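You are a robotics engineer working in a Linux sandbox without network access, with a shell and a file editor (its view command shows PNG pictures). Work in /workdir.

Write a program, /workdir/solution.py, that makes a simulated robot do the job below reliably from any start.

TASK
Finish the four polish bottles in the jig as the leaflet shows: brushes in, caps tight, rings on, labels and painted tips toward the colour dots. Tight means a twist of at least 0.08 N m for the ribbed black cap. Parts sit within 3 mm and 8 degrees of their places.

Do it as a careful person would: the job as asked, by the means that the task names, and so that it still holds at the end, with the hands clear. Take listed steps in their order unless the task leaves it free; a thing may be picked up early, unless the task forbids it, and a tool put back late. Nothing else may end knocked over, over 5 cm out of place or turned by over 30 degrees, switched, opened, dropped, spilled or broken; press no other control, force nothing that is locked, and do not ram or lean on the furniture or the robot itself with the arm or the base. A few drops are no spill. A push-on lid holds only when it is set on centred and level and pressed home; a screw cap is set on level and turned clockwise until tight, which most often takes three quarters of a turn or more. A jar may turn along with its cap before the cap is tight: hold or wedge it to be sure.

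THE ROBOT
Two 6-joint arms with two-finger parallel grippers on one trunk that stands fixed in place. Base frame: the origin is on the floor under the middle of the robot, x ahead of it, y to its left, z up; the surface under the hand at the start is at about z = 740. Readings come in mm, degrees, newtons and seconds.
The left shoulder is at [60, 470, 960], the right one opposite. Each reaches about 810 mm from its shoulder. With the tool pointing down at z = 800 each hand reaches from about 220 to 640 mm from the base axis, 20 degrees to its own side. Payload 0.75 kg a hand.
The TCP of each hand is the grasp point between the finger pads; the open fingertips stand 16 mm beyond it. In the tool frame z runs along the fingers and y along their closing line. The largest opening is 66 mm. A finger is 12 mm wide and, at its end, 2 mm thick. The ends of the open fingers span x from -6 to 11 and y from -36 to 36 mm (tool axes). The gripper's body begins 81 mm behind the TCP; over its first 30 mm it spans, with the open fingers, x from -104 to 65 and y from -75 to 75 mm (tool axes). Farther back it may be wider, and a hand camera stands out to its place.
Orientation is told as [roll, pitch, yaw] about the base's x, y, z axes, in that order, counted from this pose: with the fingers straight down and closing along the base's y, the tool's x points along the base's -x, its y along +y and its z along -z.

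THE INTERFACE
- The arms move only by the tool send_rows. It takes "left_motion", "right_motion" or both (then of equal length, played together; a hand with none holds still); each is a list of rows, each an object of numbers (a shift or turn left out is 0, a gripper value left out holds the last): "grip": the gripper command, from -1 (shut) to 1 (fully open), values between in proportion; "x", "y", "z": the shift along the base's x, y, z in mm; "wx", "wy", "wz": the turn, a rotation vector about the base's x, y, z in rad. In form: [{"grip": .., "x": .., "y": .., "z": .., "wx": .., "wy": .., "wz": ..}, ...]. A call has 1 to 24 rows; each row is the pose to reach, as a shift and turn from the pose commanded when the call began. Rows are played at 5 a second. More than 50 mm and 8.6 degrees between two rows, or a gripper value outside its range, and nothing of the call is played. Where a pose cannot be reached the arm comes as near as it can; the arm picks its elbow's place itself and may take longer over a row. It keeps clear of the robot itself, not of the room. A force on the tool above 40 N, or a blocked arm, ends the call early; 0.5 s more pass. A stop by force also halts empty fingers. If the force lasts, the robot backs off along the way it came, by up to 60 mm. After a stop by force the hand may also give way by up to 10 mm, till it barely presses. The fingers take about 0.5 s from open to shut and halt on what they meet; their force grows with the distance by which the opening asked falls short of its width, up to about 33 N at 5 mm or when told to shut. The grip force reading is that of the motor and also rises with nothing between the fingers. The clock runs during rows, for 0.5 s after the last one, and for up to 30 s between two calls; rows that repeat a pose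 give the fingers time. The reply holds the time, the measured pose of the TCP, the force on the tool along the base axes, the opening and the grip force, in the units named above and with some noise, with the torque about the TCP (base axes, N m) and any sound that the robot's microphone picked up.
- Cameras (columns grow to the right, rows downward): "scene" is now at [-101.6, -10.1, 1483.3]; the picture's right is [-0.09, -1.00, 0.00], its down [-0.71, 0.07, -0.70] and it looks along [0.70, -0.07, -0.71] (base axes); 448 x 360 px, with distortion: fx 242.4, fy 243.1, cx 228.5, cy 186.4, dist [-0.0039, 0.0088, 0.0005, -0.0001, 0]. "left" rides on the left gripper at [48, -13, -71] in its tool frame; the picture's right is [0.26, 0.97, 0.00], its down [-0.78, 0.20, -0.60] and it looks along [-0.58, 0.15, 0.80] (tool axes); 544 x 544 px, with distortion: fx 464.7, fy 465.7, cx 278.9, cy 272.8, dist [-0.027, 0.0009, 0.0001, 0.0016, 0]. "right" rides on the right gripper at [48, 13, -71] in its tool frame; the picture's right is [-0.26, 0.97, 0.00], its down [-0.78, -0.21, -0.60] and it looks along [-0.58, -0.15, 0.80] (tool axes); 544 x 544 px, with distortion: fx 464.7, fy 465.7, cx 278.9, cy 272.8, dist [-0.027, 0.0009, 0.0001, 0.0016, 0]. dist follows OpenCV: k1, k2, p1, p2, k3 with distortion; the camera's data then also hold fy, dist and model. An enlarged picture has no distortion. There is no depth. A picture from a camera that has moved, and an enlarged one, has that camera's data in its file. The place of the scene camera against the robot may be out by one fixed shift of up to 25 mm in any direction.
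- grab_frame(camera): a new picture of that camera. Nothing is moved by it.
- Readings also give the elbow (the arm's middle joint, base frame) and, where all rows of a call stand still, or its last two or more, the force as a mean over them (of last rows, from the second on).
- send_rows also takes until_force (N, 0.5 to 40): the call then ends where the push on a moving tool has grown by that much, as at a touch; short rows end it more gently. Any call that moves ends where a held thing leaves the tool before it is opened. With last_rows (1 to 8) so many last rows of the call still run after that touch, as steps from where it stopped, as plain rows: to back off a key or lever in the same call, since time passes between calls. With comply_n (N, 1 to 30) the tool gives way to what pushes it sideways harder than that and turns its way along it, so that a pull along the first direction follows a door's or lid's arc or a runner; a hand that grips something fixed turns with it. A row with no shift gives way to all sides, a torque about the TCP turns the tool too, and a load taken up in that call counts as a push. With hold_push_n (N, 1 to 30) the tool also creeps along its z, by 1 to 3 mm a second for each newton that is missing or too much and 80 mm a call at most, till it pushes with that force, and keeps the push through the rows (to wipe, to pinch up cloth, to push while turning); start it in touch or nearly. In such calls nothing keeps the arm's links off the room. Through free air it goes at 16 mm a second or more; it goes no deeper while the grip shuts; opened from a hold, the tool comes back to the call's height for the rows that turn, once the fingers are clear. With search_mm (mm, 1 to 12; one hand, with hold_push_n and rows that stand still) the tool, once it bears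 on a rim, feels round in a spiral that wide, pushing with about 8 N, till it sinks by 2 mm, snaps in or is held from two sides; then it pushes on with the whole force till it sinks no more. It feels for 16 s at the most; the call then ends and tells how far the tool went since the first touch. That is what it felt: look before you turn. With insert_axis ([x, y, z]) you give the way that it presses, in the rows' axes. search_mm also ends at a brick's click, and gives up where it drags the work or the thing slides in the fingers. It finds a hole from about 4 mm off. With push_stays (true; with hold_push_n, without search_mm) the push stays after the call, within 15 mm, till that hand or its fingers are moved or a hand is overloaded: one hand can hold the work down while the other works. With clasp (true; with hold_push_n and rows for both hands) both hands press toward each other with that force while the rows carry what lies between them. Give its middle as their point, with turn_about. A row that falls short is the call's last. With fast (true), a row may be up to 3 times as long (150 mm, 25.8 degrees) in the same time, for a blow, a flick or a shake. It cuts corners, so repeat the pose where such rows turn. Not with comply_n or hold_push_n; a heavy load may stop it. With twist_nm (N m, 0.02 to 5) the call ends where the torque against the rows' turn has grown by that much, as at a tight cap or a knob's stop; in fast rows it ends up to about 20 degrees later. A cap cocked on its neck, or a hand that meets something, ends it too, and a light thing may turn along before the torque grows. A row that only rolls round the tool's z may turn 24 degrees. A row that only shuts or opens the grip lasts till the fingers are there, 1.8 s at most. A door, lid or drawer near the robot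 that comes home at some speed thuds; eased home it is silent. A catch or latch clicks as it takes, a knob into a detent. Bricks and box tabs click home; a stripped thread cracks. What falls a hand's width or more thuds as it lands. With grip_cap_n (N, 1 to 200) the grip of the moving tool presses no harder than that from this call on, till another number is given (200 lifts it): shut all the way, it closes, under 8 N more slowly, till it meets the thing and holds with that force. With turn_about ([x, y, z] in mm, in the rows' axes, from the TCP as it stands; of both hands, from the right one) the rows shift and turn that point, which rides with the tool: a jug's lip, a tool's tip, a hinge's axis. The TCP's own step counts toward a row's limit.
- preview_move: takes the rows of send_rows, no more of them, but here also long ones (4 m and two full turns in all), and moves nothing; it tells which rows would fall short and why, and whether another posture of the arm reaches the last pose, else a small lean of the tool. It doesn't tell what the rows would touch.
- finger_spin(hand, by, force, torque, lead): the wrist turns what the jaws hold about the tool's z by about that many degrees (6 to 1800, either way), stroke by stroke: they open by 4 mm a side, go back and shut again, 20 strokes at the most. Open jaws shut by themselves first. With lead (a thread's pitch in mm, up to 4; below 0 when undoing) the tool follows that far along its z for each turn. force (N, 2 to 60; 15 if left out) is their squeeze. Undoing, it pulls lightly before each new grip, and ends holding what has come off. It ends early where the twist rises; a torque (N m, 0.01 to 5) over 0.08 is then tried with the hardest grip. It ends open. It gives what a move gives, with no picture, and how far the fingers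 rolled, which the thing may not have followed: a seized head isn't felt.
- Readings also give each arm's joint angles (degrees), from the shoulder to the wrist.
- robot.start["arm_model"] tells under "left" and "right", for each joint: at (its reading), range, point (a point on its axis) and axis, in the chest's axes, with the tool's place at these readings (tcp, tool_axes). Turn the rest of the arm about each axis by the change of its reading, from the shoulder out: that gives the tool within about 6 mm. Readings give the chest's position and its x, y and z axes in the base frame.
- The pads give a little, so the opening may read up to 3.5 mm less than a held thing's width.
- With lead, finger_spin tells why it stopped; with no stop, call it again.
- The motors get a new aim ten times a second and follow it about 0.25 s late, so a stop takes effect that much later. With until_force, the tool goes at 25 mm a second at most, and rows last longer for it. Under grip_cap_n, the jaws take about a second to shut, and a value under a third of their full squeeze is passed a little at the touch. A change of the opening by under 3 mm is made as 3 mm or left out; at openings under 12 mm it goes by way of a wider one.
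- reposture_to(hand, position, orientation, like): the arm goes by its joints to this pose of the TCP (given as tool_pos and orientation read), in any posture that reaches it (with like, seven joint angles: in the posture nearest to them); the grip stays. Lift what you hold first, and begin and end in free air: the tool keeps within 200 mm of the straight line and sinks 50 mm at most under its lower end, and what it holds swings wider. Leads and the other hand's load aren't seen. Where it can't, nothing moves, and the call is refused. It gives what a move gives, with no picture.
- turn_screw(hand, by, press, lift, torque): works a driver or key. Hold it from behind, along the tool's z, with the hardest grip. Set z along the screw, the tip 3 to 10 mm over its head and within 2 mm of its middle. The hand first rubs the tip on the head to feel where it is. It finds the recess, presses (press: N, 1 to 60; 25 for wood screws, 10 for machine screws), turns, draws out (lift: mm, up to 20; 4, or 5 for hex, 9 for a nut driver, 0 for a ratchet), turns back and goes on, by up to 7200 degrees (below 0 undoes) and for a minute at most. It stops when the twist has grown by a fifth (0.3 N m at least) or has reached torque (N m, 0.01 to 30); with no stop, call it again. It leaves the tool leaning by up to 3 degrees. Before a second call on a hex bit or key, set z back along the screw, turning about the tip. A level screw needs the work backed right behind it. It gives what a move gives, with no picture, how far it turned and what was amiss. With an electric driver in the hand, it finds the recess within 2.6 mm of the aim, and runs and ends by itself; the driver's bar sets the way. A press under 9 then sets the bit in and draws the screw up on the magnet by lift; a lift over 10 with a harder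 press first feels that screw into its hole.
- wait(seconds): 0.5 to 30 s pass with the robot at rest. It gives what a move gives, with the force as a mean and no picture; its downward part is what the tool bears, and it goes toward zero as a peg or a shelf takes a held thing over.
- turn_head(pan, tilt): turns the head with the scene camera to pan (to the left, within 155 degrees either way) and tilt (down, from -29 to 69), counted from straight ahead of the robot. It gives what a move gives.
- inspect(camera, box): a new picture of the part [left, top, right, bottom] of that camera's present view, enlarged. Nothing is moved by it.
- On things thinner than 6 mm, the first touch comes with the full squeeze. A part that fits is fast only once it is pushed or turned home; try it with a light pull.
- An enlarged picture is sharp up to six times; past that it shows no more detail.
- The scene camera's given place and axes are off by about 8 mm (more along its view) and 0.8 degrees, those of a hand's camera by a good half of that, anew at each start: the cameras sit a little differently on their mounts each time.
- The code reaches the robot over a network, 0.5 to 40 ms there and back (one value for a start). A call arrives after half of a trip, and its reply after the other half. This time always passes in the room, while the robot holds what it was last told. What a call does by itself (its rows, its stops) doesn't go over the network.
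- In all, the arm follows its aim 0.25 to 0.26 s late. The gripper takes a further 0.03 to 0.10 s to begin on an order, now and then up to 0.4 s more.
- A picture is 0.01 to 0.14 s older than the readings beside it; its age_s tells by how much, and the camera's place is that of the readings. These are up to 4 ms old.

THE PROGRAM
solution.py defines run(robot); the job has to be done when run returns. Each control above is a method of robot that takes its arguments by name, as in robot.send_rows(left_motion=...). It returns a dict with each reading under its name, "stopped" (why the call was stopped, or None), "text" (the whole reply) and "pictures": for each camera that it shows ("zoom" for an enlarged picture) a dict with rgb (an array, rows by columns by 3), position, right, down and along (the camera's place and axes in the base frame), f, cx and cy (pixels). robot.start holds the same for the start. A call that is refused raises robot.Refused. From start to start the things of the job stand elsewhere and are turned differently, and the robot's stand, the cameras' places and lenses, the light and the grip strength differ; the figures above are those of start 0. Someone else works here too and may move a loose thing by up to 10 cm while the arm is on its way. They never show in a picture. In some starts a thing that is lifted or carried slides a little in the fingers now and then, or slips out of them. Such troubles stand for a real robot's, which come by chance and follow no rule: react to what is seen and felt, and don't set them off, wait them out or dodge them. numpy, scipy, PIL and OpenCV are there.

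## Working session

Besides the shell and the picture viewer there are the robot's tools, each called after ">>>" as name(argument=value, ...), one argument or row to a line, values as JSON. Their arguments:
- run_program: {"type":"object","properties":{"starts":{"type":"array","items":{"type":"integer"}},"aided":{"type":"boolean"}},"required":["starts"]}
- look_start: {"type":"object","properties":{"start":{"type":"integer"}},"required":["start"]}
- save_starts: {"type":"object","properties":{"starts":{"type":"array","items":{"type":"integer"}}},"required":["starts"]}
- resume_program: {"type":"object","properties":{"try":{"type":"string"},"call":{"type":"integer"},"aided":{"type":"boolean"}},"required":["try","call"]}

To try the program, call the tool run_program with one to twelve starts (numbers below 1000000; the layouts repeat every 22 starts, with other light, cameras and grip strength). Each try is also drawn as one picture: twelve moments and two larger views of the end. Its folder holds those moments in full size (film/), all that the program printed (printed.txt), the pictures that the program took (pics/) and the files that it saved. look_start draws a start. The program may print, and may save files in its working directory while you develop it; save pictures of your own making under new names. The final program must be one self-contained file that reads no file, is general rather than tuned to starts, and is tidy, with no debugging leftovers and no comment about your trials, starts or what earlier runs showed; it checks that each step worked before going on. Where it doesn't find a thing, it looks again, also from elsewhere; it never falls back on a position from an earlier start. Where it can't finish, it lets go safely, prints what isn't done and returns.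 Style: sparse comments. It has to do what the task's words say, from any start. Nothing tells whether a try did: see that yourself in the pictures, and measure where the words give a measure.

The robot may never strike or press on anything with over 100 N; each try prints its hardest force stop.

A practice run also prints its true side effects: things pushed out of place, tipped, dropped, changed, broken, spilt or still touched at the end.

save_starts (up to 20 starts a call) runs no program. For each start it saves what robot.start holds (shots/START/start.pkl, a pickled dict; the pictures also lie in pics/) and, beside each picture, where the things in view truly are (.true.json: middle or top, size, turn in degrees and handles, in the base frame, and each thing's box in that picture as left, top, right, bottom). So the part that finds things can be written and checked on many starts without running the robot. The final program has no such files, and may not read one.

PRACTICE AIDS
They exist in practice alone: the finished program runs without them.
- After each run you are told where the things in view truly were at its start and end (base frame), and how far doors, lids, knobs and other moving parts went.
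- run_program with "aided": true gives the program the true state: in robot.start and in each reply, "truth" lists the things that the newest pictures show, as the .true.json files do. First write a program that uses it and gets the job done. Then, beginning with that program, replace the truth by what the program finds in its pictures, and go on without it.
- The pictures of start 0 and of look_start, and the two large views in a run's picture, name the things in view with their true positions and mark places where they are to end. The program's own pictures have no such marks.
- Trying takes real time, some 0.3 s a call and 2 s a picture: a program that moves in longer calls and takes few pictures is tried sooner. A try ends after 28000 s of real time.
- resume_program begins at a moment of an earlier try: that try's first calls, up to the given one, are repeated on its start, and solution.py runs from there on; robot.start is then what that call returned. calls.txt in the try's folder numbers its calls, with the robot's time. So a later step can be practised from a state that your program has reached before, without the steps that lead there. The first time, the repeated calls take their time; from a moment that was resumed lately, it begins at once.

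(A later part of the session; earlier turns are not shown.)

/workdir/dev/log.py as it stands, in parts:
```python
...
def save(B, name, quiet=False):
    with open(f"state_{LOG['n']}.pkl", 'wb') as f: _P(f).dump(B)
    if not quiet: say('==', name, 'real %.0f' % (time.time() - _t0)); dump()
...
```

View /workdir/m1.png

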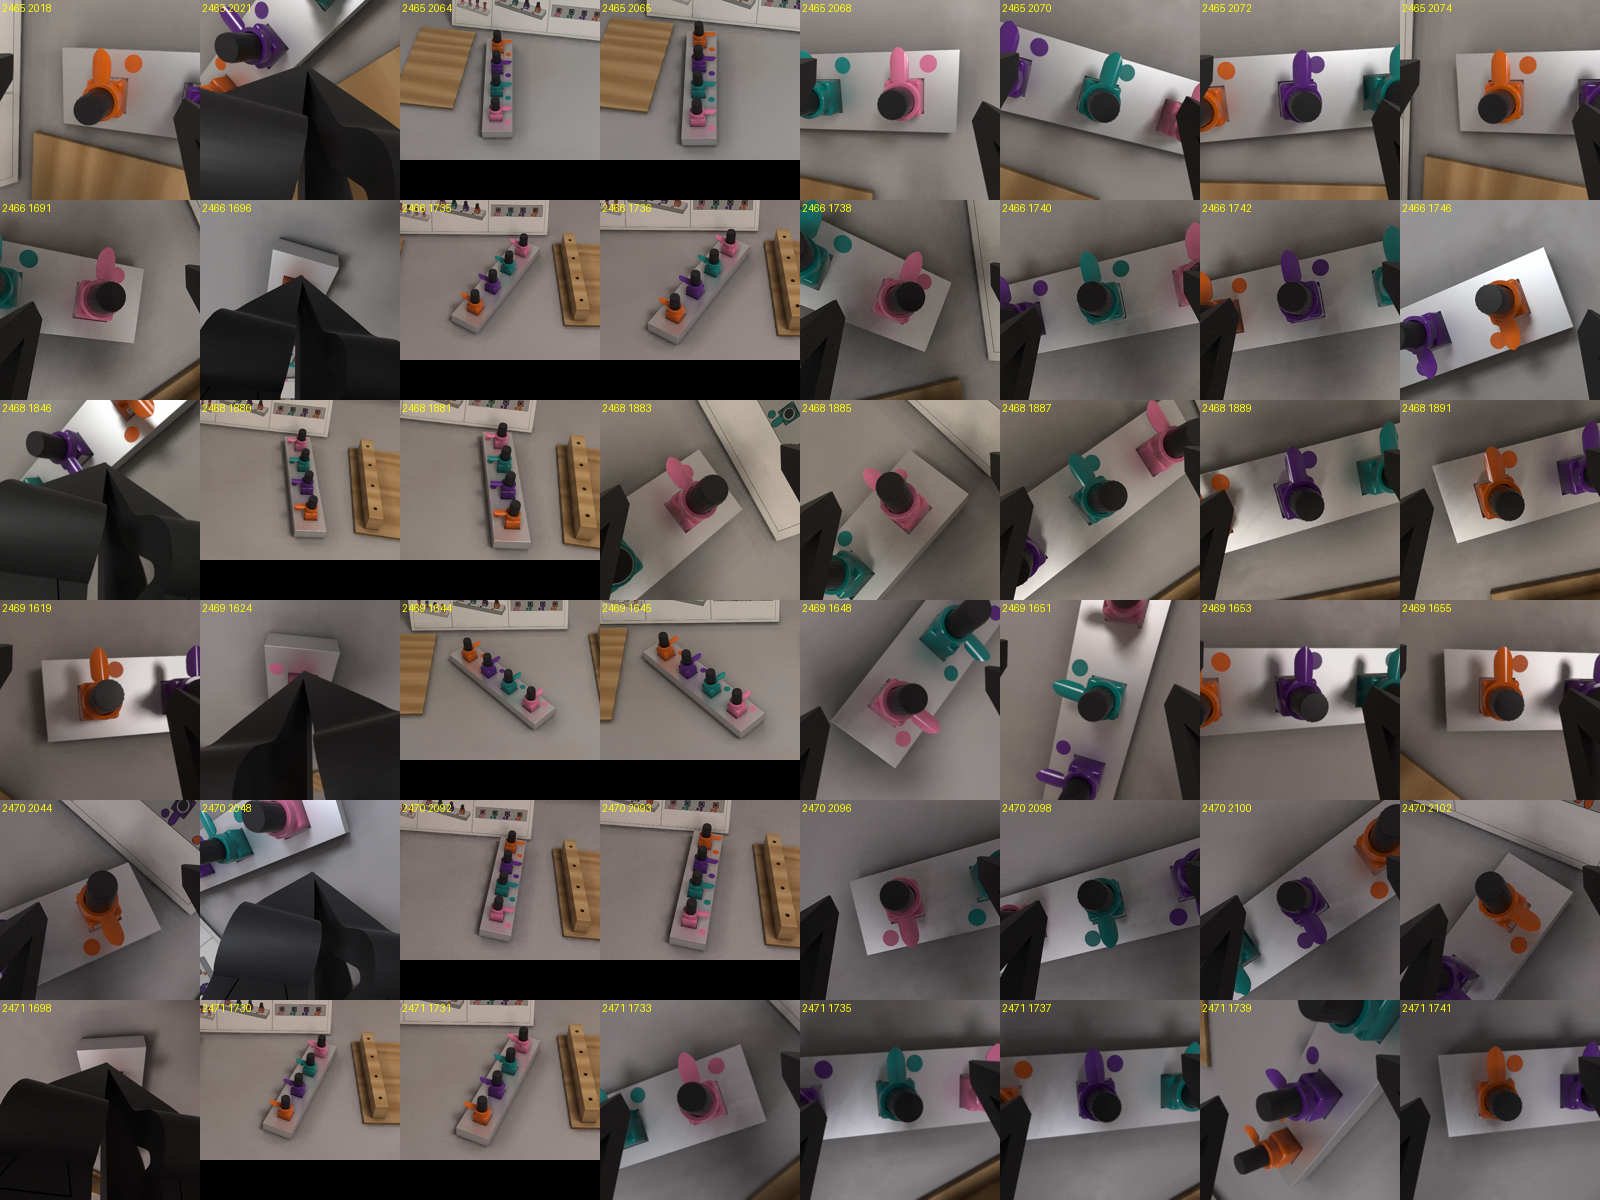

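View /workdir/m2.png

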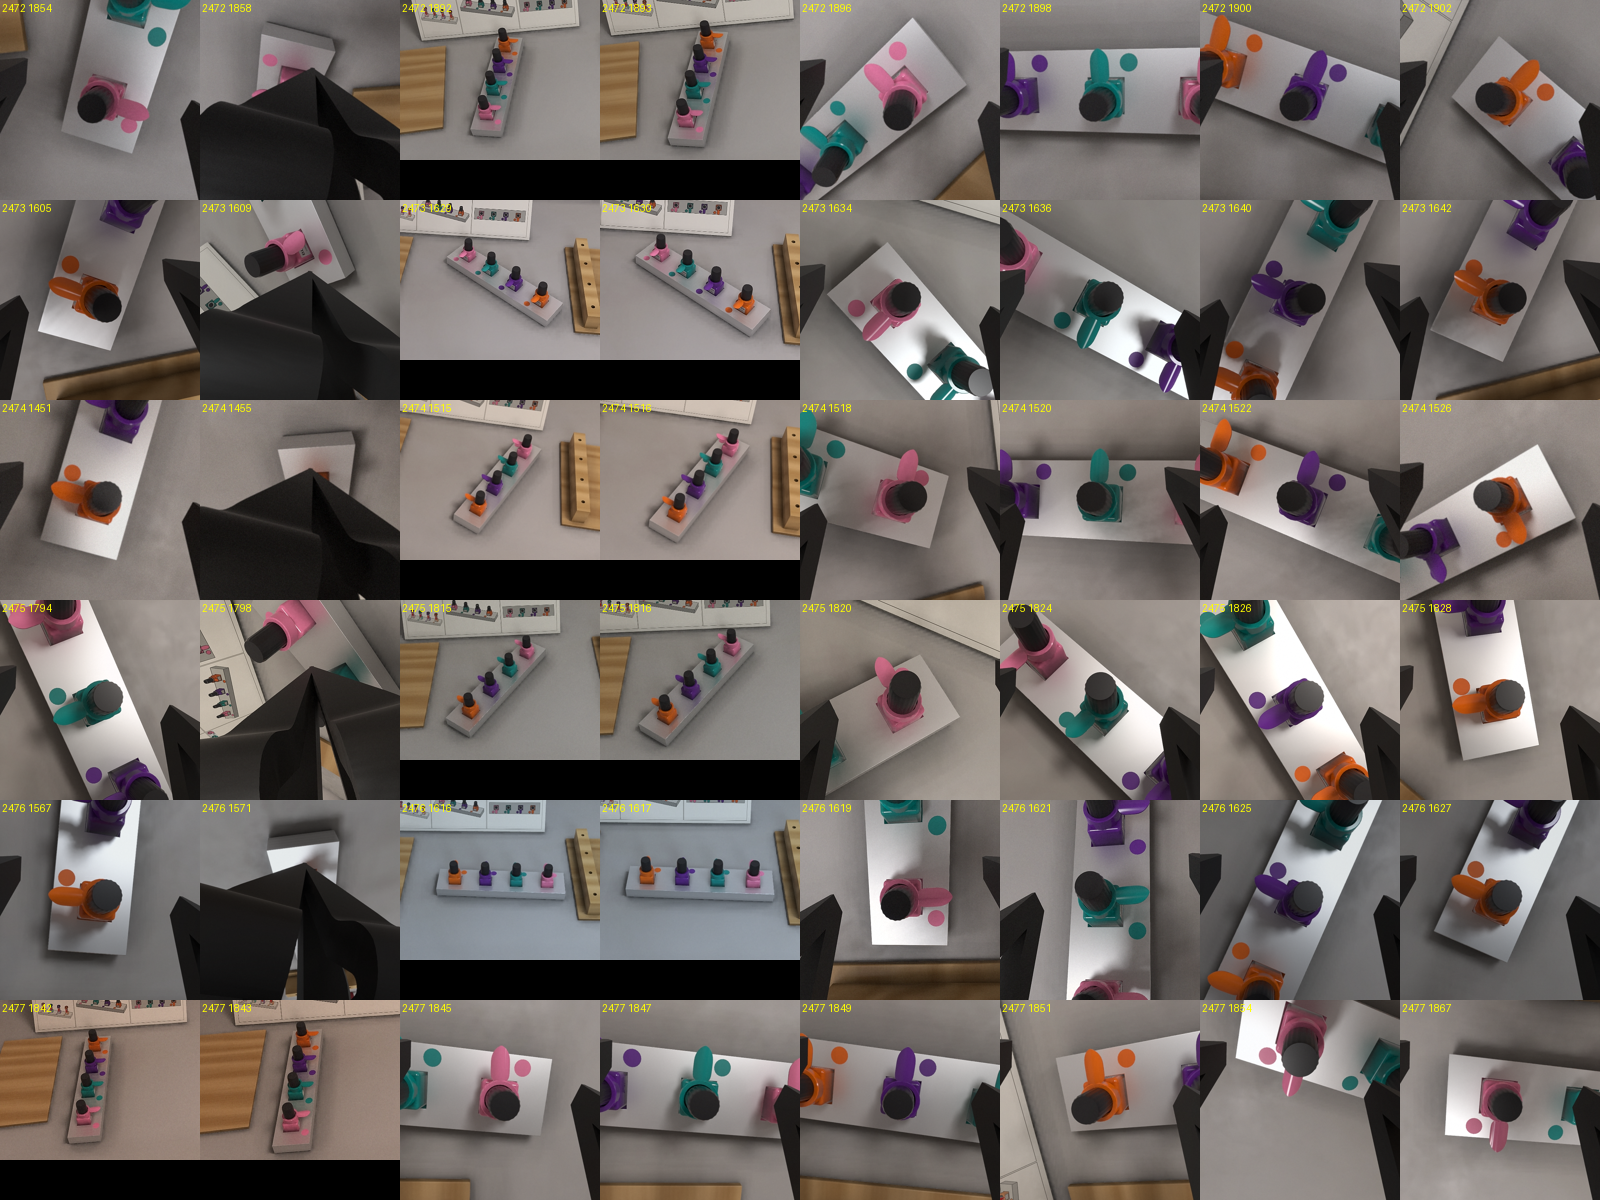

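>>> run_program(
  starts=[2464,2467,2478,2479,2480,2481,2482,2483,2484,2485,2495,2487],
)

```text
start 2464: the program ran to its end; ended at 3121 s after 1999 calls; force stops 0; side effects: none; picture: runs/073_start2464/film.png
truly, at the start (base frame, mm): capping jig middle [527.0, 71.0, 752.0], turned -37.0 degrees; square pink bottle middle [625.0, 238.0, 772.0], turned 152.0 degrees; pink swatch ring middle [542.0, 348.0, 753.0], turned -90.0 degrees; square teal bottle middle [477.0, 272.0, 772.0], turned -90.0 degrees; teal swatch ring middle [713.0, 373.0, 753.0], turned -60.0 degrees; square purple bottle middle [702.0, 277.0, 772.0], turned 101.0 degrees; bottle brush middle [609.0, -209.0, 778.0], turned -90.0 degrees; purple swatch ring middle [476.0, 348.0, 753.0], turned -90.0 degrees; square orange bottle middle [623.0, 296.0, 772.0], turned 150.0 degrees; bottle brush middle [675.0, -209.0, 778.0], turned -90.0 degrees; orange swatch ring middle [538.0, 293.0, 753.0], turned -14.0 degrees; ribbed black cap middle [396.0, -312.0, 750.0], turned -11.0 degrees; ribbed black cap middle [530.0, -243.0, 758.0], turned 138.0 degrees; ribbed black cap middle [432.0, -275.0, 755.0], turned 119.0 degrees; ribbed black cap middle [446.0, -241.0, 758.0], turned -25.0 degrees; bottle board middle [576.0, 310.0, 744.0], turned -90.0 degrees
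truly, at the end (base frame, mm): capping jig middle [534.0, 79.0, 752.0], turned -34.0 degrees; square pink bottle middle [446.0, 142.0, 773.0], turned -34.0 degrees; pink swatch ring middle [439.0, 133.0, 790.0], turned -32.0 degrees; square teal bottle middle [505.0, 102.0, 773.0], turned -34.0 degrees; teal swatch ring middle [499.0, 93.0, 790.0], turned -34.0 degrees; square purple bottle middle [566.0, 61.0, 773.0], turned -34.0 degrees; purple swatch ring middle [560.0, 50.0, 790.0], turned -26.0 degrees; square orange bottle middle [624.0, 20.0, 773.0], turned -34.0 degrees; orange swatch ring middle [617.0, 12.0, 790.0], turned -37.0 degrees; ribbed black cap middle [446.0, 142.0, 803.0], turned 176.0 degrees; ribbed black cap middle [505.0, 102.0, 803.0], turned -80.0 degrees; ribbed black cap middle [624.0, 20.0, 803.0], turned 99.0 degrees; ribbed black cap middle [566.0, 61.0, 803.0], turned -49.0 degrees; black powder jar middle [446.0, -490.0, 761.0], turned -90.0 degrees; purple powder jar middle [446.0, -555.0, 761.0], turned -90.0 degrees; yellow powder jar middle [511.0, -490.0, 761.0], turned -90.0 degrees
Not done (the ring does not sit right): ring of the purple place.

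start 2467: the program ran to its end; ended at 2447 s after 1575 calls; force stops 0; side effects: none; picture: runs/073_start2467/film.png
truly, at the start (base frame, mm): capping jig middle [566.0, 30.0, 752.0], turned -90.0 degrees; square pink bottle middle [526.0, 223.0, 769.0], turned -46.0 degrees; bottle brush middle [477.0, -209.0, 778.0], turned -90.0 degrees; pink swatch ring middle [551.0, 301.0, 753.0], turned -105.0 degrees; square teal bottle middle [476.0, 293.0, 772.0], turned 149.0 degrees; bottle brush middle [543.0, -209.0, 778.0], turned -90.0 degrees; teal swatch ring middle [674.0, 348.0, 753.0], turned -90.0 degrees; square purple bottle middle [630.0, 297.0, 772.0], turned -136.0 degrees; bottle brush middle [609.0, -209.0, 778.0], turned -90.0 degrees; purple swatch ring middle [477.0, 364.0, 753.0], turned -95.0 degrees; square orange bottle middle [648.0, 203.0, 754.0], turned -142.0 degrees; bottle brush middle [675.0, -209.0, 778.0], turned -90.0 degrees; orange swatch ring middle [575.0, 400.0, 747.0], turned -176.0 degrees; ribbed black cap middle [544.0, -291.0, 758.0], turned -129.0 degrees; ribbed black cap middle [398.0, -200.0, 750.0], turned -2.0 degrees; ribbed black cap middle [483.0, -264.0, 758.0], turned 65.0 degrees
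truly, at the end (base frame, mm): capping jig middle [569.0, 24.0, 752.0], turned -88.0 degrees; square pink bottle middle [568.0, 132.0, 773.0], turned -88.0 degrees; pink swatch ring middle [557.0, 130.0, 790.0], turned -87.0 degrees; square teal bottle middle [570.0, 60.0, 773.0], turned -88.0 degrees; teal swatch ring middle [559.0, 59.0, 790.0], turned -87.0 degrees; square purple bottle middle [572.0, -11.0, 773.0], turned -88.0 degrees; purple swatch ring middle [561.0, -11.0, 790.0], turned -89.0 degrees; square orange bottle middle [575.0, -83.0, 773.0], turned -88.0 degrees; orange swatch ring middle [563.0, -82.0, 790.0], turned -91.0 degrees; ribbed black cap middle [572.0, -11.0, 803.0], turned -29.0 degrees; ribbed black cap middle [568.0, 132.0, 803.0], turned 174.0 degrees; ribbed black cap middle [570.0, 60.0, 803.0], turned -71.0 degrees; ribbed black cap middle [575.0, -83.0, 803.0], turned 149.0 degrees; black powder jar middle [446.0, -490.0, 761.0], turned -90.0 degrees; purple powder jar middle [446.0, -555.0, 761.0], turned -90.0 degrees; yellow powder jar middle [511.0, -490.0, 761.0], turned -90.0 degrees
All four bottles are finished.

start 2478: the program ran to its end; ended at 2502 s after 1612 calls; force stops 0; side effects: none; picture: runs/073_start2478/film.png
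truly, at the start (base frame, mm): capping jig middle [528.0, -8.0, 752.0], turned 99.0 degrees; square pink bottle middle [609.0, 272.0, 772.0], turned -90.0 degrees; pink swatch ring middle [542.0, 348.0, 753.0], turned -90.0 degrees; square teal bottle middle [582.0, 197.0, 754.0], turned -173.0 degrees; bottle brush middle [543.0, -209.0, 778.0], turned -90.0 degrees; teal swatch ring middle [674.0, 348.0, 753.0], turned -90.0 degrees; square purple bottle middle [706.0, 198.0, 754.0], turned 117.0 degrees; bottle brush middle [609.0, -209.0, 778.0], turned -90.0 degrees; purple swatch ring middle [476.0, 348.0, 753.0], turned -90.0 degrees; square orange bottle middle [523.0, 283.0, 772.0], turned -179.0 degrees; bottle brush middle [675.0, -209.0, 778.0], turned -90.0 degrees; orange swatch ring middle [608.0, 348.0, 753.0], turned -90.0 degrees; ribbed black cap middle [474.0, -329.0, 754.0], turned -16.0 degrees; ribbed black cap middle [524.0, -274.0, 758.0], turned 37.0 degrees; ribbed black cap middle [609.0, -281.0, 766.0], turned -90.0 degrees; ribbed black cap middle [675.0, -281.0, 766.0], turned -90.0 degrees
truly, at the end (base frame, mm): capping jig middle [526.0, 6.0, 752.0], turned 101.0 degrees; square pink bottle middle [544.0, -100.0, 773.0], turned 101.0 degrees; pink swatch ring middle [554.0, -97.0, 790.0], turned 100.0 degrees; square teal bottle middle [531.0, -29.0, 773.0], turned 101.0 degrees; teal swatch ring middle [541.0, -26.0, 790.0], turned 101.0 degrees; square purple bottle middle [517.0, 42.0, 773.0], turned 101.0 degrees; purple swatch ring middle [527.0, 45.0, 790.0], turned 102.0 degrees; square orange bottle middle [502.0, 112.0, 773.0], turned 101.0 degrees; orange swatch ring middle [512.0, 113.0, 790.0], turned 97.0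 degrees; ribbed black cap middle [544.0, -100.0, 803.0], turned -180.0 degrees; ribbed black cap middle [531.0, -29.0, 803.0], turned -72.0 degrees; ribbed black cap middle [517.0, 42.0, 803.0], turned -54.0 degrees; ribbed black cap middle [502.0, 112.0, 803.0], turned -94.0 degrees; black powder jar middle [446.0, -490.0, 761.0], turned -90.0 degrees; purple powder jar middle [446.0, -555.0, 761.0], turned -90.0 degrees; yellow powder jar middle [511.0, -490.0, 761.0], turned -90.0 degrees
All four bottles are finished.

start 2479: the program ran to its end; ended at 2472 s after 1599 calls; force stops 0; side effects: none; picture: runs/073_start2479/film.png
truly, at the start (base frame, mm): capping jig middle [532.0, 67.0, 752.0], turned 42.0 degrees; square pink bottle middle [649.0, 202.0, 754.0], turned -71.0 degrees; bottle brush middle [477.0, -209.0, 778.0], turned -90.0 degrees; pink swatch ring middle [542.0, 348.0, 753.0], turned -90.0 degrees; square teal bottle middle [493.0, 257.0, 772.0], turned -142.0 degrees; bottle brush middle [543.0, -209.0, 778.0], turned -90.0 degrees; teal swatch ring middle [668.0, 397.0, 748.0], turned 177.0 degrees; square purple bottle middle [703.0, 288.0, 772.0], turned -120.0 degrees; bottle brush middle [609.0, -209.0, 778.0], turned -90.0 degrees; purple swatch ring middle [477.0, 343.0, 753.0], turned 26.0 degrees; square orange bottle middle [563.0, 263.0, 772.0], turned 79.0 degrees; bottle brush middle [675.0, -209.0, 778.0], turned -90.0 degrees; orange swatch ring middle [625.0, 326.0, 753.0], turned -17.0 degrees; ribbed black cap middle [434.0, -180.0, 756.0], turned 140.0 degrees; ribbed black cap middle [550.0, -302.0, 758.0], turned 94.0 degrees; ribbed black cap middle [501.0, -279.0, 758.0], turned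 46.0 degrees
truly, at the end (base frame, mm): capping jig middle [531.0, 65.0, 752.0], turned 46.0 degrees; square pink bottle middle [454.0, -11.0, 773.0], turned 46.0 degrees; pink swatch ring middle [461.0, -20.0, 790.0], turned 46.0 degrees; square teal bottle middle [504.0, 41.0, 773.0], turned 46.0 degrees; teal swatch ring middle [511.0, 32.0, 790.0], turned 45.0 degrees; square purple bottle middle [554.0, 93.0, 773.0], turned 46.0 degrees; purple swatch ring middle [561.0, 84.0, 790.0], turned 47.0 degrees; square orange bottle middle [604.0, 144.0, 773.0], turned 46.0 degrees; orange swatch ring middle [611.0, 136.0, 790.0], turned 46.0 degrees; ribbed black cap middle [454.0, -11.0, 803.0], turned 106.0 degrees; ribbed black cap middle [604.0, 144.0, 803.0], turned 179.0 degrees; ribbed black cap middle [504.0, 41.0, 803.0], turned -29.0 degrees; ribbed black cap middle [554.0, 93.0, 803.0], turned -43.0 degrees; black powder jar middle [446.0, -490.0, 761.0], turned -90.0 degrees; purple powder jar middle [446.0, -555.0, 761.0], turned -90.0 degrees; yellow powder jar middle [511.0, -490.0, 761.0], turned -90.0 degrees
All four bottles are finished.

start 2480: the program ran to its end; ended at 2548 s after 1650 calls; force stops 0; side effects: none; picture: runs/073_start2480/film.png
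truly, at the start (base frame, mm): capping jig middle [547.0, -53.0, 752.0], turned -168.0 degrees; square pink bottle middle [606.0, 262.0, 772.0], turned -65.0 degrees; pink swatch ring middle [542.0, 348.0, 753.0], turned -90.0 degrees; square teal bottle middle [496.0, 250.0, 772.0], turned -130.0 degrees; bottle brush middle [543.0, -209.0, 778.0], turned -90.0 degrees; teal swatch ring middle [723.0, 341.0, 748.0], turned 55.0 degrees; square purple bottle middle [675.0, 272.0, 772.0], turned -90.0 degrees; bottle brush middle [609.0, -209.0, 778.0], turned -90.0 degrees; purple swatch ring middle [476.0, 348.0, 753.0], turned -90.0 degrees; square orange bottle middle [543.0, 272.0, 772.0], turned -90.0 degrees; bottle brush middle [675.0, -209.0, 778.0], turned -90.0 degrees; orange swatch ring middle [628.0, 363.0, 753.0], turned -39.0 degrees; ribbed black cap middle [418.0, -286.0, 750.0], turned 171.0 degrees; ribbed black cap middle [523.0, -376.0, 750.0], turned 90.0 degrees; ribbed black cap middle [469.0, -368.0, 750.0], turned 73.0 degrees; ribbed black cap middle [675.0, -281.0, 766.0], turned -90.0 degrees
truly, at the end (base frame, mm): capping jig middle [547.0, -52.0, 752.0], turned -167.0 degrees; pink swatch ring middle [649.0, -21.0, 790.0], turned -167.0 degrees; square teal bottle middle [582.0, -47.0, 773.0], turned -167.0 degrees; teal swatch ring middle [578.0, -37.0, 790.0], turned -165.0 degrees; square purple bottle middle [512.0, -64.0, 773.0], turned -167.0 degrees; purple swatch ring middle [508.0, -53.0, 790.0], turned -167.0 degrees; square orange bottle middle [442.0, -80.0, 773.0], turned -167.0 degrees; orange swatch ring middle [439.0, -70.0, 790.0], turned -169.0 degrees; ribbed black cap middle [652.0, -31.0, 803.0], turned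 -34.0 degrees; ribbed black cap middle [512.0, -64.0, 803.0], turned -167.0 degrees; ribbed black cap middle [582.0, -47.0, 803.0], turned -19.0 degrees; ribbed black cap middle [442.0, -80.0, 803.0], turned 85.0 degrees; black powder jar middle [446.0, -490.0, 761.0], turned -90.0 degrees; purple powder jar middle [446.0, -555.0, 761.0], turned -90.0 degrees; yellow powder jar middle [511.0, -490.0, 761.0], turned -90.0 degrees; beige powder jar middle [511.0, -555.0, 761.0], turned -90.0 degrees
All four bottles are finished.

start 2481: the program ran to its end; ended at 2507 s after 1603 calls; force stops 0; side effects: none; picture: runs/073_start2481/film.png
truly, at the start (base frame, mm): capping jig middle [567.0, 20.0, 752.0], turned 147.0 degrees; square pink bottle middle [670.0, 274.0, 772.0], turned -5.0 degrees; bottle brush middle [477.0, -209.0, 778.0], turned -90.0 degrees; pink swatch ring middle [590.0, 391.0, 751.0], turned -93.0 degrees; square teal bottle middle [610.0, 263.0, 772.0], turned -131.0 degrees; bottle brush middle [543.0, -209.0, 778.0], turned -90.0 degrees; teal swatch ring middle [707.0, 363.0, 756.0], turned -80.0 degrees; square purple bottle middle [561.0, 199.0, 754.0], turned -174.0 degrees; bottle brush middle [609.0, -209.0, 778.0], turned -90.0 degrees; purple swatch ring middle [525.0, 323.0, 753.0], turned 109.0 degrees; square orange bottle middle [502.0, 241.0, 772.0], turned -173.0 degrees; bottle brush middle [675.0, -209.0, 778.0], turned -90.0 degrees; orange swatch ring middle [608.0, 348.0, 753.0], turned -90.0 degrees; ribbed black cap middle [458.0, -292.0, 758.0], turned 135.0 degrees; ribbed black cap middle [508.0, -178.0, 758.0], turned -66.0 degrees; ribbed black cap middle [609.0, -281.0, 766.0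], turned -90.0 degrees
truly, at the end (base frame, mm): capping jig middle [566.0, 18.0, 752.0], turned 146.0 degrees; square pink bottle middle [653.0, -45.0, 773.0], turned 146.0 degrees; pink swatch ring middle [659.0, -35.0, 790.0], turned 146.0 degrees; square teal bottle middle [594.0, -4.0, 773.0], turned 146.0 degrees; teal swatch ring middle [599.0, 5.0, 790.0], turned 145.0 degrees; square purple bottle middle [534.0, 35.0, 773.0], turned 146.0 degrees; purple swatch ring middle [538.0, 45.0, 790.0], turned 148.0 degrees; square orange bottle middle [474.0, 75.0, 773.0], turned 146.0 degrees; orange swatch ring middle [478.0, 84.0, 790.0], turned 147.0 degrees; ribbed black cap middle [594.0, -4.0, 803.0], turned 14.0 degrees; ribbed black cap middle [534.0, 35.0, 803.0], turned -2.0 degrees; ribbed black cap middle [474.0, 75.0, 803.0], turned -4.0 degrees; black powder jar middle [446.0, -490.0, 761.0], turned -90.0 degrees; purple powder jar middle [446.0, -555.0, 761.0], turned -90.0 degrees; yellow powder jar middle [511.0, -490.0, 761.0], turned -90.0 degrees; beige powder jar middle [511.0, -555.0, 761.0], turned -90.0 degrees
All four bottles are finished.

start 2482: the program ran to its end; ended at 3026 s after 1999 calls; force stops 0; side effects: none; picture: runs/073_start2482/film.png
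truly, at the start (base frame, mm): capping jig middle [593.0, 189.0, 752.0], turned 2.0 degrees; square pink bottle middle [630.0, 441.0, 768.0], turned 135.0 degrees; pink swatch ring middle [551.0, 429.0, 750.0], turned 93.0 degrees; square teal bottle middle [608.0, 334.0, 772.0], turned -121.0 degrees; teal swatch ring middle [659.0, 356.0, 753.0], turned 3.0 degrees; square purple bottle middle [734.0, 281.0, 772.0], turned -21.0 degrees; purple swatch ring middle [530.0, 382.0, 753.0], turned -87.0 degrees; square orange bottle middle [625.0, 277.0, 772.0], turned 97.0 degrees; orange swatch ring middle [530.0, 329.0, 753.0], turned -65.0 degrees; ribbed black cap middle [518.0, -121.0, 757.0], turned 118.0 degrees; ribbed black cap middle [564.0, -251.0, 758.0], turned 156.0 degrees; ribbed black cap middle [465.0, -244.0, 750.0], turned -159.0 degrees; ribbed black cap middle [551.0, -194.0, 758.0], turned 104.0 degrees; purple powder jar middle [496.0, -505.0, 761.0], turned -90.0 degrees; silver glitter pot middle [501.0, -715.0, 753.0], turned -90.0 degrees; black powder jar middle [496.0, -440.0, 761.0], turned -90.0 degrees
truly, at the end (base frame, mm): capping jig middle [591.0, 181.0, 752.0], turned 3.0 degrees; square pink bottle middle [482.0, 178.0, 773.0], turned 3.0 degrees; pink swatch ring middle [484.0, 168.0, 790.0], turned 5.0 degrees; square teal bottle middle [554.0, 182.0, 773.0], turned 3.0 degrees; teal swatch ring middle [554.0, 172.0, 790.0], turned 4.0 degrees; square purple bottle middle [626.0, 186.0, 773.0], turned 3.0 degrees; purple swatch ring middle [625.0, 176.0, 790.0], turned 2.0 degrees; square orange bottle middle [698.0, 190.0, 773.0], turned 3.0 degrees; orange swatch ring middle [697.0, 180.0, 790.0], turned 0.0 degrees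; ribbed black cap middle [482.0, 178.0, 803.0], turned 64.0 degrees; ribbed black cap middle [626.0, 186.0, 803.0], turned -118.0 degrees; ribbed black cap middle [554.0, 182.0, 803.0], turned -26.0 degrees; ribbed black cap middle [698.0, 190.0, 803.0], turned -131.0 degrees; black powder jar middle [496.0, -440.0, 761.0], turned -90.0 degrees; purple powder jar middle [496.0, -505.0, 761.0], turned -90.0 degrees; yellow powder jar middle [561.0, -440.0, 761.0], turned -90.0 degrees
All four bottles are finished.

start 2483: the program ran to its end; ended at 2580 s after 1680 calls; force stops 0; side effects: none; picture: runs/073_start2483/film.png
truly, at the start (base frame, mm): capping jig middle [541.0, 1.0, 752.0], turned 71.0 degrees; square pink bottle middle [598.0, 199.0, 754.0], turned 97.0 degrees; pink swatch ring middle [545.0, 367.0, 753.0], turned -152.0 degrees; square teal bottle middle [626.0, 445.0, 754.0], turned -11.0 degrees; teal swatch ring middle [674.0, 348.0, 753.0], turned -90.0 degrees; square purple bottle middle [675.0, 272.0, 772.0], turned -90.0 degrees; bottle brush middle [609.0, -209.0, 778.0], turned -90.0 degrees; purple swatch ring middle [476.0, 348.0, 753.0], turned -90.0 degrees; square orange bottle middle [543.0, 272.0, 772.0], turned -90.0 degrees; bottle brush middle [675.0, -209.0, 778.0], turned -90.0 degrees; orange swatch ring middle [604.0, 331.0, 753.0], turned -180.0 degrees; ribbed black cap middle [499.0, -306.0, 758.0], turned 36.0 degrees; ribbed black cap middle [477.0, -176.0, 758.0], turned 16.0 degrees; ribbed black cap middle [550.0, -265.0, 758.0], turned 60.0 degrees; ribbed black cap middle [426.0, -366.0, 750.0], turned 63.0 degrees; brush board middle [576.0, -245.0, 765.0], turned -90.0 degrees
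truly, at the end (base frame, mm): capping jig middle [552.0, 11.0, 752.0], turned 67.0 degrees; square pink bottle middle [507.0, -87.0, 773.0], turned 67.0 degrees; pink swatch ring middle [516.0, -90.0, 790.0], turned 66.0 degrees; square teal bottle middle [535.0, -20.0, 773.0], turned 67.0 degrees; teal swatch ring middle [545.0, -24.0, 790.0], turned 65.0 degrees; square purple bottle middle [563.0, 45.0, 773.0], turned 67.0 degrees; purple swatch ring middle [572.0, 41.0, 790.0], turned 69.0 degrees; square orange bottle middle [591.0, 111.0, 773.0], turned 67.0 degrees; orange swatch ring middle [600.0, 107.0, 790.0], turned 67.0 degrees; ribbed black cap middle [535.0, -20.0, 803.0], turned 143.0 degrees; ribbed black cap middle [563.0, 45.0, 803.0], turned -81.0 degrees; ribbed black cap middle [591.0, 111.0, 803.0], turned -143.0 degrees; ribbed black cap middle [507.0, -87.0, 803.0], turned -174.0 degrees; black powder jar middle [446.0, -490.0, 761.0], turned -90.0 degrees; purple powder jar middle [446.0, -555.0, 761.0], turned -90.0 degrees; yellow powder jar middle [511.0, -490.0, 761.0], turned -90.0 degrees
All four bottles are finished.

start 2484: the program ran to its end; ended at 2380 s after 1587 calls; force stops 0; side effects: none; picture: runs/073_start2484/film.png
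truly, at the start (base frame, mm): capping jig middle [544.0, 99.0, 752.0], turned -39.0 degrees; square pink bottle middle [669.0, 300.0, 772.0], turned -143.0 degrees; pink swatch ring middle [539.0, 378.0, 753.0], turned -101.0 degrees; square teal bottle middle [477.0, 272.0, 772.0], turned -90.0 degrees; teal swatch ring middle [656.0, 372.0, 753.0], turned 4.0 degrees; square purple bottle middle [731.0, 253.0, 765.0], turned 91.0 degrees; purple swatch ring middle [478.0, 327.0, 753.0], turned 175.0 degrees; square orange bottle middle [543.0, 272.0, 772.0], turned -90.0 degrees; orange swatch ring middle [608.0, 375.0, 753.0], turned -6.0 degrees; ribbed black cap middle [453.0, -243.0, 758.0], turned 22.0 degrees; ribbed black cap middle [561.0, -365.0, 750.0], turned 142.0 degrees; ribbed black cap middle [483.0, -179.0, 758.0], turned -67.0 degrees; ribbed black cap middle [526.0, -262.0, 758.0], turned 148.0 degrees; purple powder jar middle [446.0, -555.0, 761.0], turned -90.0 degrees; black powder jar middle [446.0, -490.0, 761.0], turned -90.0 degrees; beige powder jar middle [511.0, -555.0, 761.0], turned -90.0 degrees
truly, at the end (base frame, mm): capping jig middle [531.0, 87.0, 752.0], turned -37.0 degrees; square pink bottle middle [446.0, 155.0, 773.0], turned -38.0 degrees; pink swatch ring middle [440.0, 146.0, 790.0], turned -34.0 degrees; square teal bottle middle [503.0, 111.0, 773.0], turned -37.0 degrees; teal swatch ring middle [495.0, 103.0, 790.0], turned -39.0 degrees; square purple bottle middle [560.0, 67.0, 773.0], turned -38.0 degrees; purple swatch ring middle [553.0, 59.0, 790.0], turned -39.0 degrees; square orange bottle middle [617.0, 24.0, 773.0], turned -37.0 degrees; orange swatch ring middle [610.0, 16.0, 790.0], turned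 -40.0 degrees; ribbed black cap middle [446.0, 155.0, 803.0], turned -63.0 degrees; ribbed black cap middle [560.0, 67.0, 803.0], turned -38.0 degrees; ribbed black cap middle [503.0, 111.0, 803.0], turned -69.0 degrees; ribbed black cap middle [617.0, 24.0, 803.0], turned 180.0 degrees; black powder jar middle [446.0, -490.0, 761.0], turned -90.0 degrees; purple powder jar middle [446.0, -555.0, 761.0], turned -90.0 degrees; yellow powder jar middle [511.0, -490.0, 761.0], turned -90.0 degrees
All four bottles are finished.

start 2485: the program ran to its end; ended at 2535 s after 1630 calls; force stops 0; side effects: none; picture: runs/073_start2485/film.png
truly, at the start (base frame, mm): capping jig middle [578.0, 59.0, 752.0], turned 82.0 degrees; square pink bottle middle [574.0, 284.0, 772.0], turned -4.0 degrees; pink swatch ring middle [542.0, 348.0, 753.0], turned -90.0 degrees; square teal bottle middle [477.0, 272.0, 772.0], turned -90.0 degrees; bottle brush middle [543.0, -209.0, 778.0], turned -90.0 degrees; teal swatch ring middle [692.0, 364.0, 753.0], turned 14.0 degrees; square purple bottle middle [633.0, 257.0, 772.0], turned 114.0 degrees; bottle brush middle [609.0, -209.0, 778.0], turned -90.0 degrees; purple swatch ring middle [476.0, 348.0, 753.0], turned -90.0 degrees; square orange bottle middle [525.0, 242.0, 772.0], turned -164.0 degrees; bottle brush middle [675.0, -209.0, 778.0], turned -90.0 degrees; orange swatch ring middle [643.0, 352.0, 753.0], turned -178.0 degrees; ribbed black cap middle [515.0, -338.0, 750.0], turned -46.0 degrees; ribbed black cap middle [419.0, -209.0, 750.0], turned -176.0 degrees; ribbed black cap middle [412.0, -263.0, 750.0], turned -156.0 degrees; ribbed black cap middle [551.0, -157.0, 750.0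], turned 80.0 degrees
truly, at the end (base frame, mm): capping jig middle [578.0, 53.0, 752.0], turned 82.0 degrees; square pink bottle middle [559.0, -54.0, 773.0], turned 82.0 degrees; pink swatch ring middle [569.0, -56.0, 790.0], turned 78.0 degrees; square teal bottle middle [569.0, 17.0, 773.0], turned 82.0 degrees; teal swatch ring middle [579.0, 15.0, 790.0], turned 81.0 degrees; square purple bottle middle [579.0, 89.0, 773.0], turned 82.0 degrees; purple swatch ring middle [589.0, 86.0, 790.0], turned 81.0 degrees; square orange bottle middle [589.0, 160.0, 773.0], turned 82.0 degrees; orange swatch ring middle [599.0, 158.0, 790.0], turned 82.0 degrees; ribbed black cap middle [579.0, 89.0, 803.0], turned 168.0 degrees; ribbed black cap middle [569.0, 17.0, 803.0], turned 78.0 degrees; ribbed black cap middle [559.0, -54.0, 803.0], turned 74.0 degrees; ribbed black cap middle [589.0, 160.0, 803.0], turned -21.0 degrees; black powder jar middle [446.0, -490.0, 761.0], turned -90.0 degrees; purple powder jar middle [446.0, -555.0, 761.0], turned -90.0 degrees; yellow powder jar middle [511.0, -490.0, 761.0], turned -90.0 degrees
All four bottles are finished.

start 2495: the program ran to its end; ended at 2270 s after 1466 calls; force stops 0; side effects: none; picture: runs/073_start2495/film.png
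truly, at the start (base frame, mm): capping jig middle [555.0, -5.0, 752.0], turned -131.0 degrees; square pink bottle middle [592.0, 262.0, 772.0], turned 151.0 degrees; pink swatch ring middle [542.0, 348.0, 753.0], turned -90.0 degrees; square teal bottle middle [478.0, 315.0, 772.0], turned -142.0 degrees; bottle brush middle [543.0, -209.0, 778.0], turned -90.0 degrees; teal swatch ring middle [682.0, 376.0, 753.0], turned 150.0 degrees; square purple bottle middle [644.0, 192.0, 754.0], turned 175.0 degrees; bottle brush middle [609.0, -209.0, 778.0], turned -90.0 degrees; purple swatch ring middle [528.0, 392.0, 751.0], turned -94.0 degrees; square orange bottle middle [543.0, 272.0, 772.0], turned -90.0 degrees; bottle brush middle [675.0, -209.0, 778.0], turned -90.0 degrees; orange swatch ring middle [599.0, 331.0, 753.0], turned -172.0 degrees; ribbed black cap middle [520.0, -306.0, 758.0], turned 51.0 degrees; ribbed black cap middle [368.0, -200.0, 750.0], turned 169.0 degrees; ribbed black cap middle [609.0, -281.0, 766.0], turned -90.0 degrees; ribbed black cap middle [365.0, -342.0, 750.0], turned -144.0 degrees
truly, at the end (base frame, mm): capping jig middle [546.0, -6.0, 752.0], turned -139.0 degrees; square pink bottle middle [630.0, 62.0, 773.0], turned -139.0 degrees; pink swatch ring middle [622.0, 69.0, 790.0], turned -136.0 degrees; square teal bottle middle [575.0, 15.0, 773.0], turned -139.0 degrees; teal swatch ring middle [567.0, 22.0, 790.0], turned -138.0 degrees; square purple bottle middle [520.0, -32.0, 773.0], turned -139.0 degrees; purple swatch ring middle [512.0, -24.0, 790.0], turned -137.0 degrees; square orange bottle middle [465.0, -79.0, 773.0], turned -139.0 degrees; orange swatch ring middle [459.0, -70.0, 790.0], turned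 -142.0 degrees; ribbed black cap middle [520.0, -32.0, 803.0], turned -76.0 degrees; ribbed black cap middle [575.0, 15.0, 803.0], turned -111.0 degrees; ribbed black cap middle [465.0, -79.0, 803.0], turned 57.0 degrees; ribbed black cap middle [630.0, 62.0, 803.0], turned -7.0 degrees; black powder jar middle [446.0, -490.0, 761.0], turned -90.0 degrees; purple powder jar middle [446.0, -555.0, 761.0], turned -90.0 degrees; yellow powder jar middle [511.0, -490.0, 761.0], turned -90.0 degrees
All four bottles are finished.

start 2487: the program ran to its end; ended at 2435 s after 1608 calls; force stops 0; side effects: none; picture: runs/073_start2487/film.png
truly, at the start (base frame, mm): capping jig middle [538.0, 131.0, 752.0], turned 13.0 degrees; square pink bottle middle [609.0, 272.0, 772.0], turned -90.0 degrees; bottle brush middle [477.0, -209.0, 778.0], turned -90.0 degrees; pink swatch ring middle [542.0, 348.0, 753.0], turned -90.0 degrees; square teal bottle middle [477.0, 272.0, 772.0], turned -90.0 degrees; bottle brush middle [543.0, -209.0, 778.0], turned -90.0 degrees; teal swatch ring middle [686.0, 369.0, 753.0], turned 0.0 degrees; square purple bottle middle [669.0, 243.0, 772.0], turned -24.0 degrees; bottle brush middle [609.0, -209.0, 778.0], turned -90.0 degrees; purple swatch ring middle [476.0, 348.0, 753.0], turned -90.0 degrees; square orange bottle middle [543.0, 272.0, 772.0], turned -90.0 degrees; bottle brush middle [675.0, -209.0, 778.0], turned -90.0 degrees; orange swatch ring middle [608.0, 348.0, 753.0], turned -90.0 degrees; ribbed black cap middle [496.0, -156.0, 754.0], turned 46.0 degrees; ribbed black cap middle [427.0, -161.0, 750.0], turned 153.0 degrees; ribbed black cap middle [459.0, -339.0, 750.0], turned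 -56.0 degrees
truly, at the end (base frame, mm): capping jig middle [551.0, 128.0, 752.0], turned 20.0 degrees; square pink bottle middle [448.0, 94.0, 773.0], turned 20.0 degrees; pink swatch ring middle [451.0, 84.0, 790.0], turned 20.0 degrees; square teal bottle middle [515.0, 118.0, 773.0], turned 20.0 degrees; teal swatch ring middle [518.0, 108.0, 790.0], turned 22.0 degrees; square purple bottle middle [584.0, 143.0, 773.0], turned 21.0 degrees; purple swatch ring middle [587.0, 133.0, 790.0], turned 19.0 degrees; square orange bottle middle [651.0, 168.0, 773.0], turned 20.0 degrees; orange swatch ring middle [653.0, 158.0, 790.0], turned 21.0 degrees; ribbed black cap middle [651.0, 168.0, 803.0], turned 171.0 degrees; ribbed black cap middle [584.0, 143.0, 803.0], turned -25.0 degrees; ribbed black cap middle [448.0, 94.0, 803.0], turned 147.0 degrees; ribbed black cap middle [515.0, 118.0, 803.0], turned -96.0 degrees; black powder jar middle [446.0, -490.0, 761.0], turned -90.0 degrees; purple powder jar middle [446.0, -555.0, 761.0], turned -90.0 degrees; yellow powder jar middle [511.0, -490.0, 761.0], turned -90.0 degrees
All four bottles are finished.
```

```bash
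cd /workdir && python3 - <<'EOF'
import glob,os,re
from PIL import Image,ImageDraw
d='/workdir/runs/073_start2464'
W=200
fs=sorted(glob.glob(d+'/pics/*.png'),key=lambda f:int(os.path.basename(f).split('_')[0]))[-64:]
M=Image.new('RGB',(W*8,W*8))
for i,f in enumerate(fs):
    r,c=divmod(i,8)
    im=Image.open(f).convert('RGB'); im.thumbnail((W,W)); M.paste(im,(c*W,r*W))
    ImageDraw.Draw(M).text((c*W+2,r*W+2),os.path.basename(f)[:4],fill=(255,255,0))
M.save('/workdir/m1.png')
EOF
grep -n "def " solution.py | sed -n 1,400p | awk -F: '$1>1950'
```

```text
1973:    def orient(self, part, views, poses):
2002:def lift_of(part):
2007:def leans(part):
2014:    def prepare(self):
2021:    def loose(self):
2024:    def bring_jig(self):
2036:    def pull(self, arm, slot, end):
2038:        def hook(at, z):
2066:    def return_jig(self):
2086:    def mind_rings(self):
2093:    def push(self, arm, side, slant, length, touch):
2095:        def tool(jig, back=0.0, up=0.0):
2115:    def spots(self, arm, part):
2125:    def goals(self, kind, slot, base=None):
2132:    def placed(self, kind, slot):
2135:    def plan(self, part, slot, direct=True):
2148:    def faces_front(self, view, part, T):
2153:    def grasp(self, part, move):
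2193:    def lift(self, arm, height):
2198:    def sight_load(self, arm, view, tool=None):
2200:        def fit_from(step, reach):
2216:    def show_load(self, arm):
2229:    def lower(self, arm, T, point, beyond=2.0, press=6.0):
2240:    def let_go(self, arm):
2247:    def easiest(self, arm, targets):
2258:    def set_down(self, arm, target=None):
2276:    def sight_stack(self, view, slot, hiding=()):
2288:    def outlook(self, arm, gate, slot):
2303:    def rock(self, arm, T, point):
2314:    def take_aim(self, arm, slot, above):
2333:    def leave(self, arm, slot):
2339:    def twirl(self, arm, slot):
2346:    def insert(self, arm, slot):
2366:    def sight_seated(self, view, part, goal):
2368:        def best(tries, worth):
2371:        def spun(*heights):
2381:    def confirm(self, part):
2417:    def doubt(self, part):
2429:    def sight_cap(self, view, cap):
2444:    def grip_cap(self, arm, at, roll):
2453:    def stroke(self, arm, idle):
2466:    def screw(self, arm, at):
2482:    def tighten(self, cap):
2507:    def fetch(self, kind, slot):
2519:    def advance(self, kind, slot):
2546:    def secure(self, cap):
2555:    def recover(self):
2575:    def attempt(self, action, *arguments):
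2583:    def finished(self, kind, slot):
2586:    def finish(self, kind, slots):
2598:    def work(self):
2611:    def empty_hands(self):
2618:def run(robot):
```

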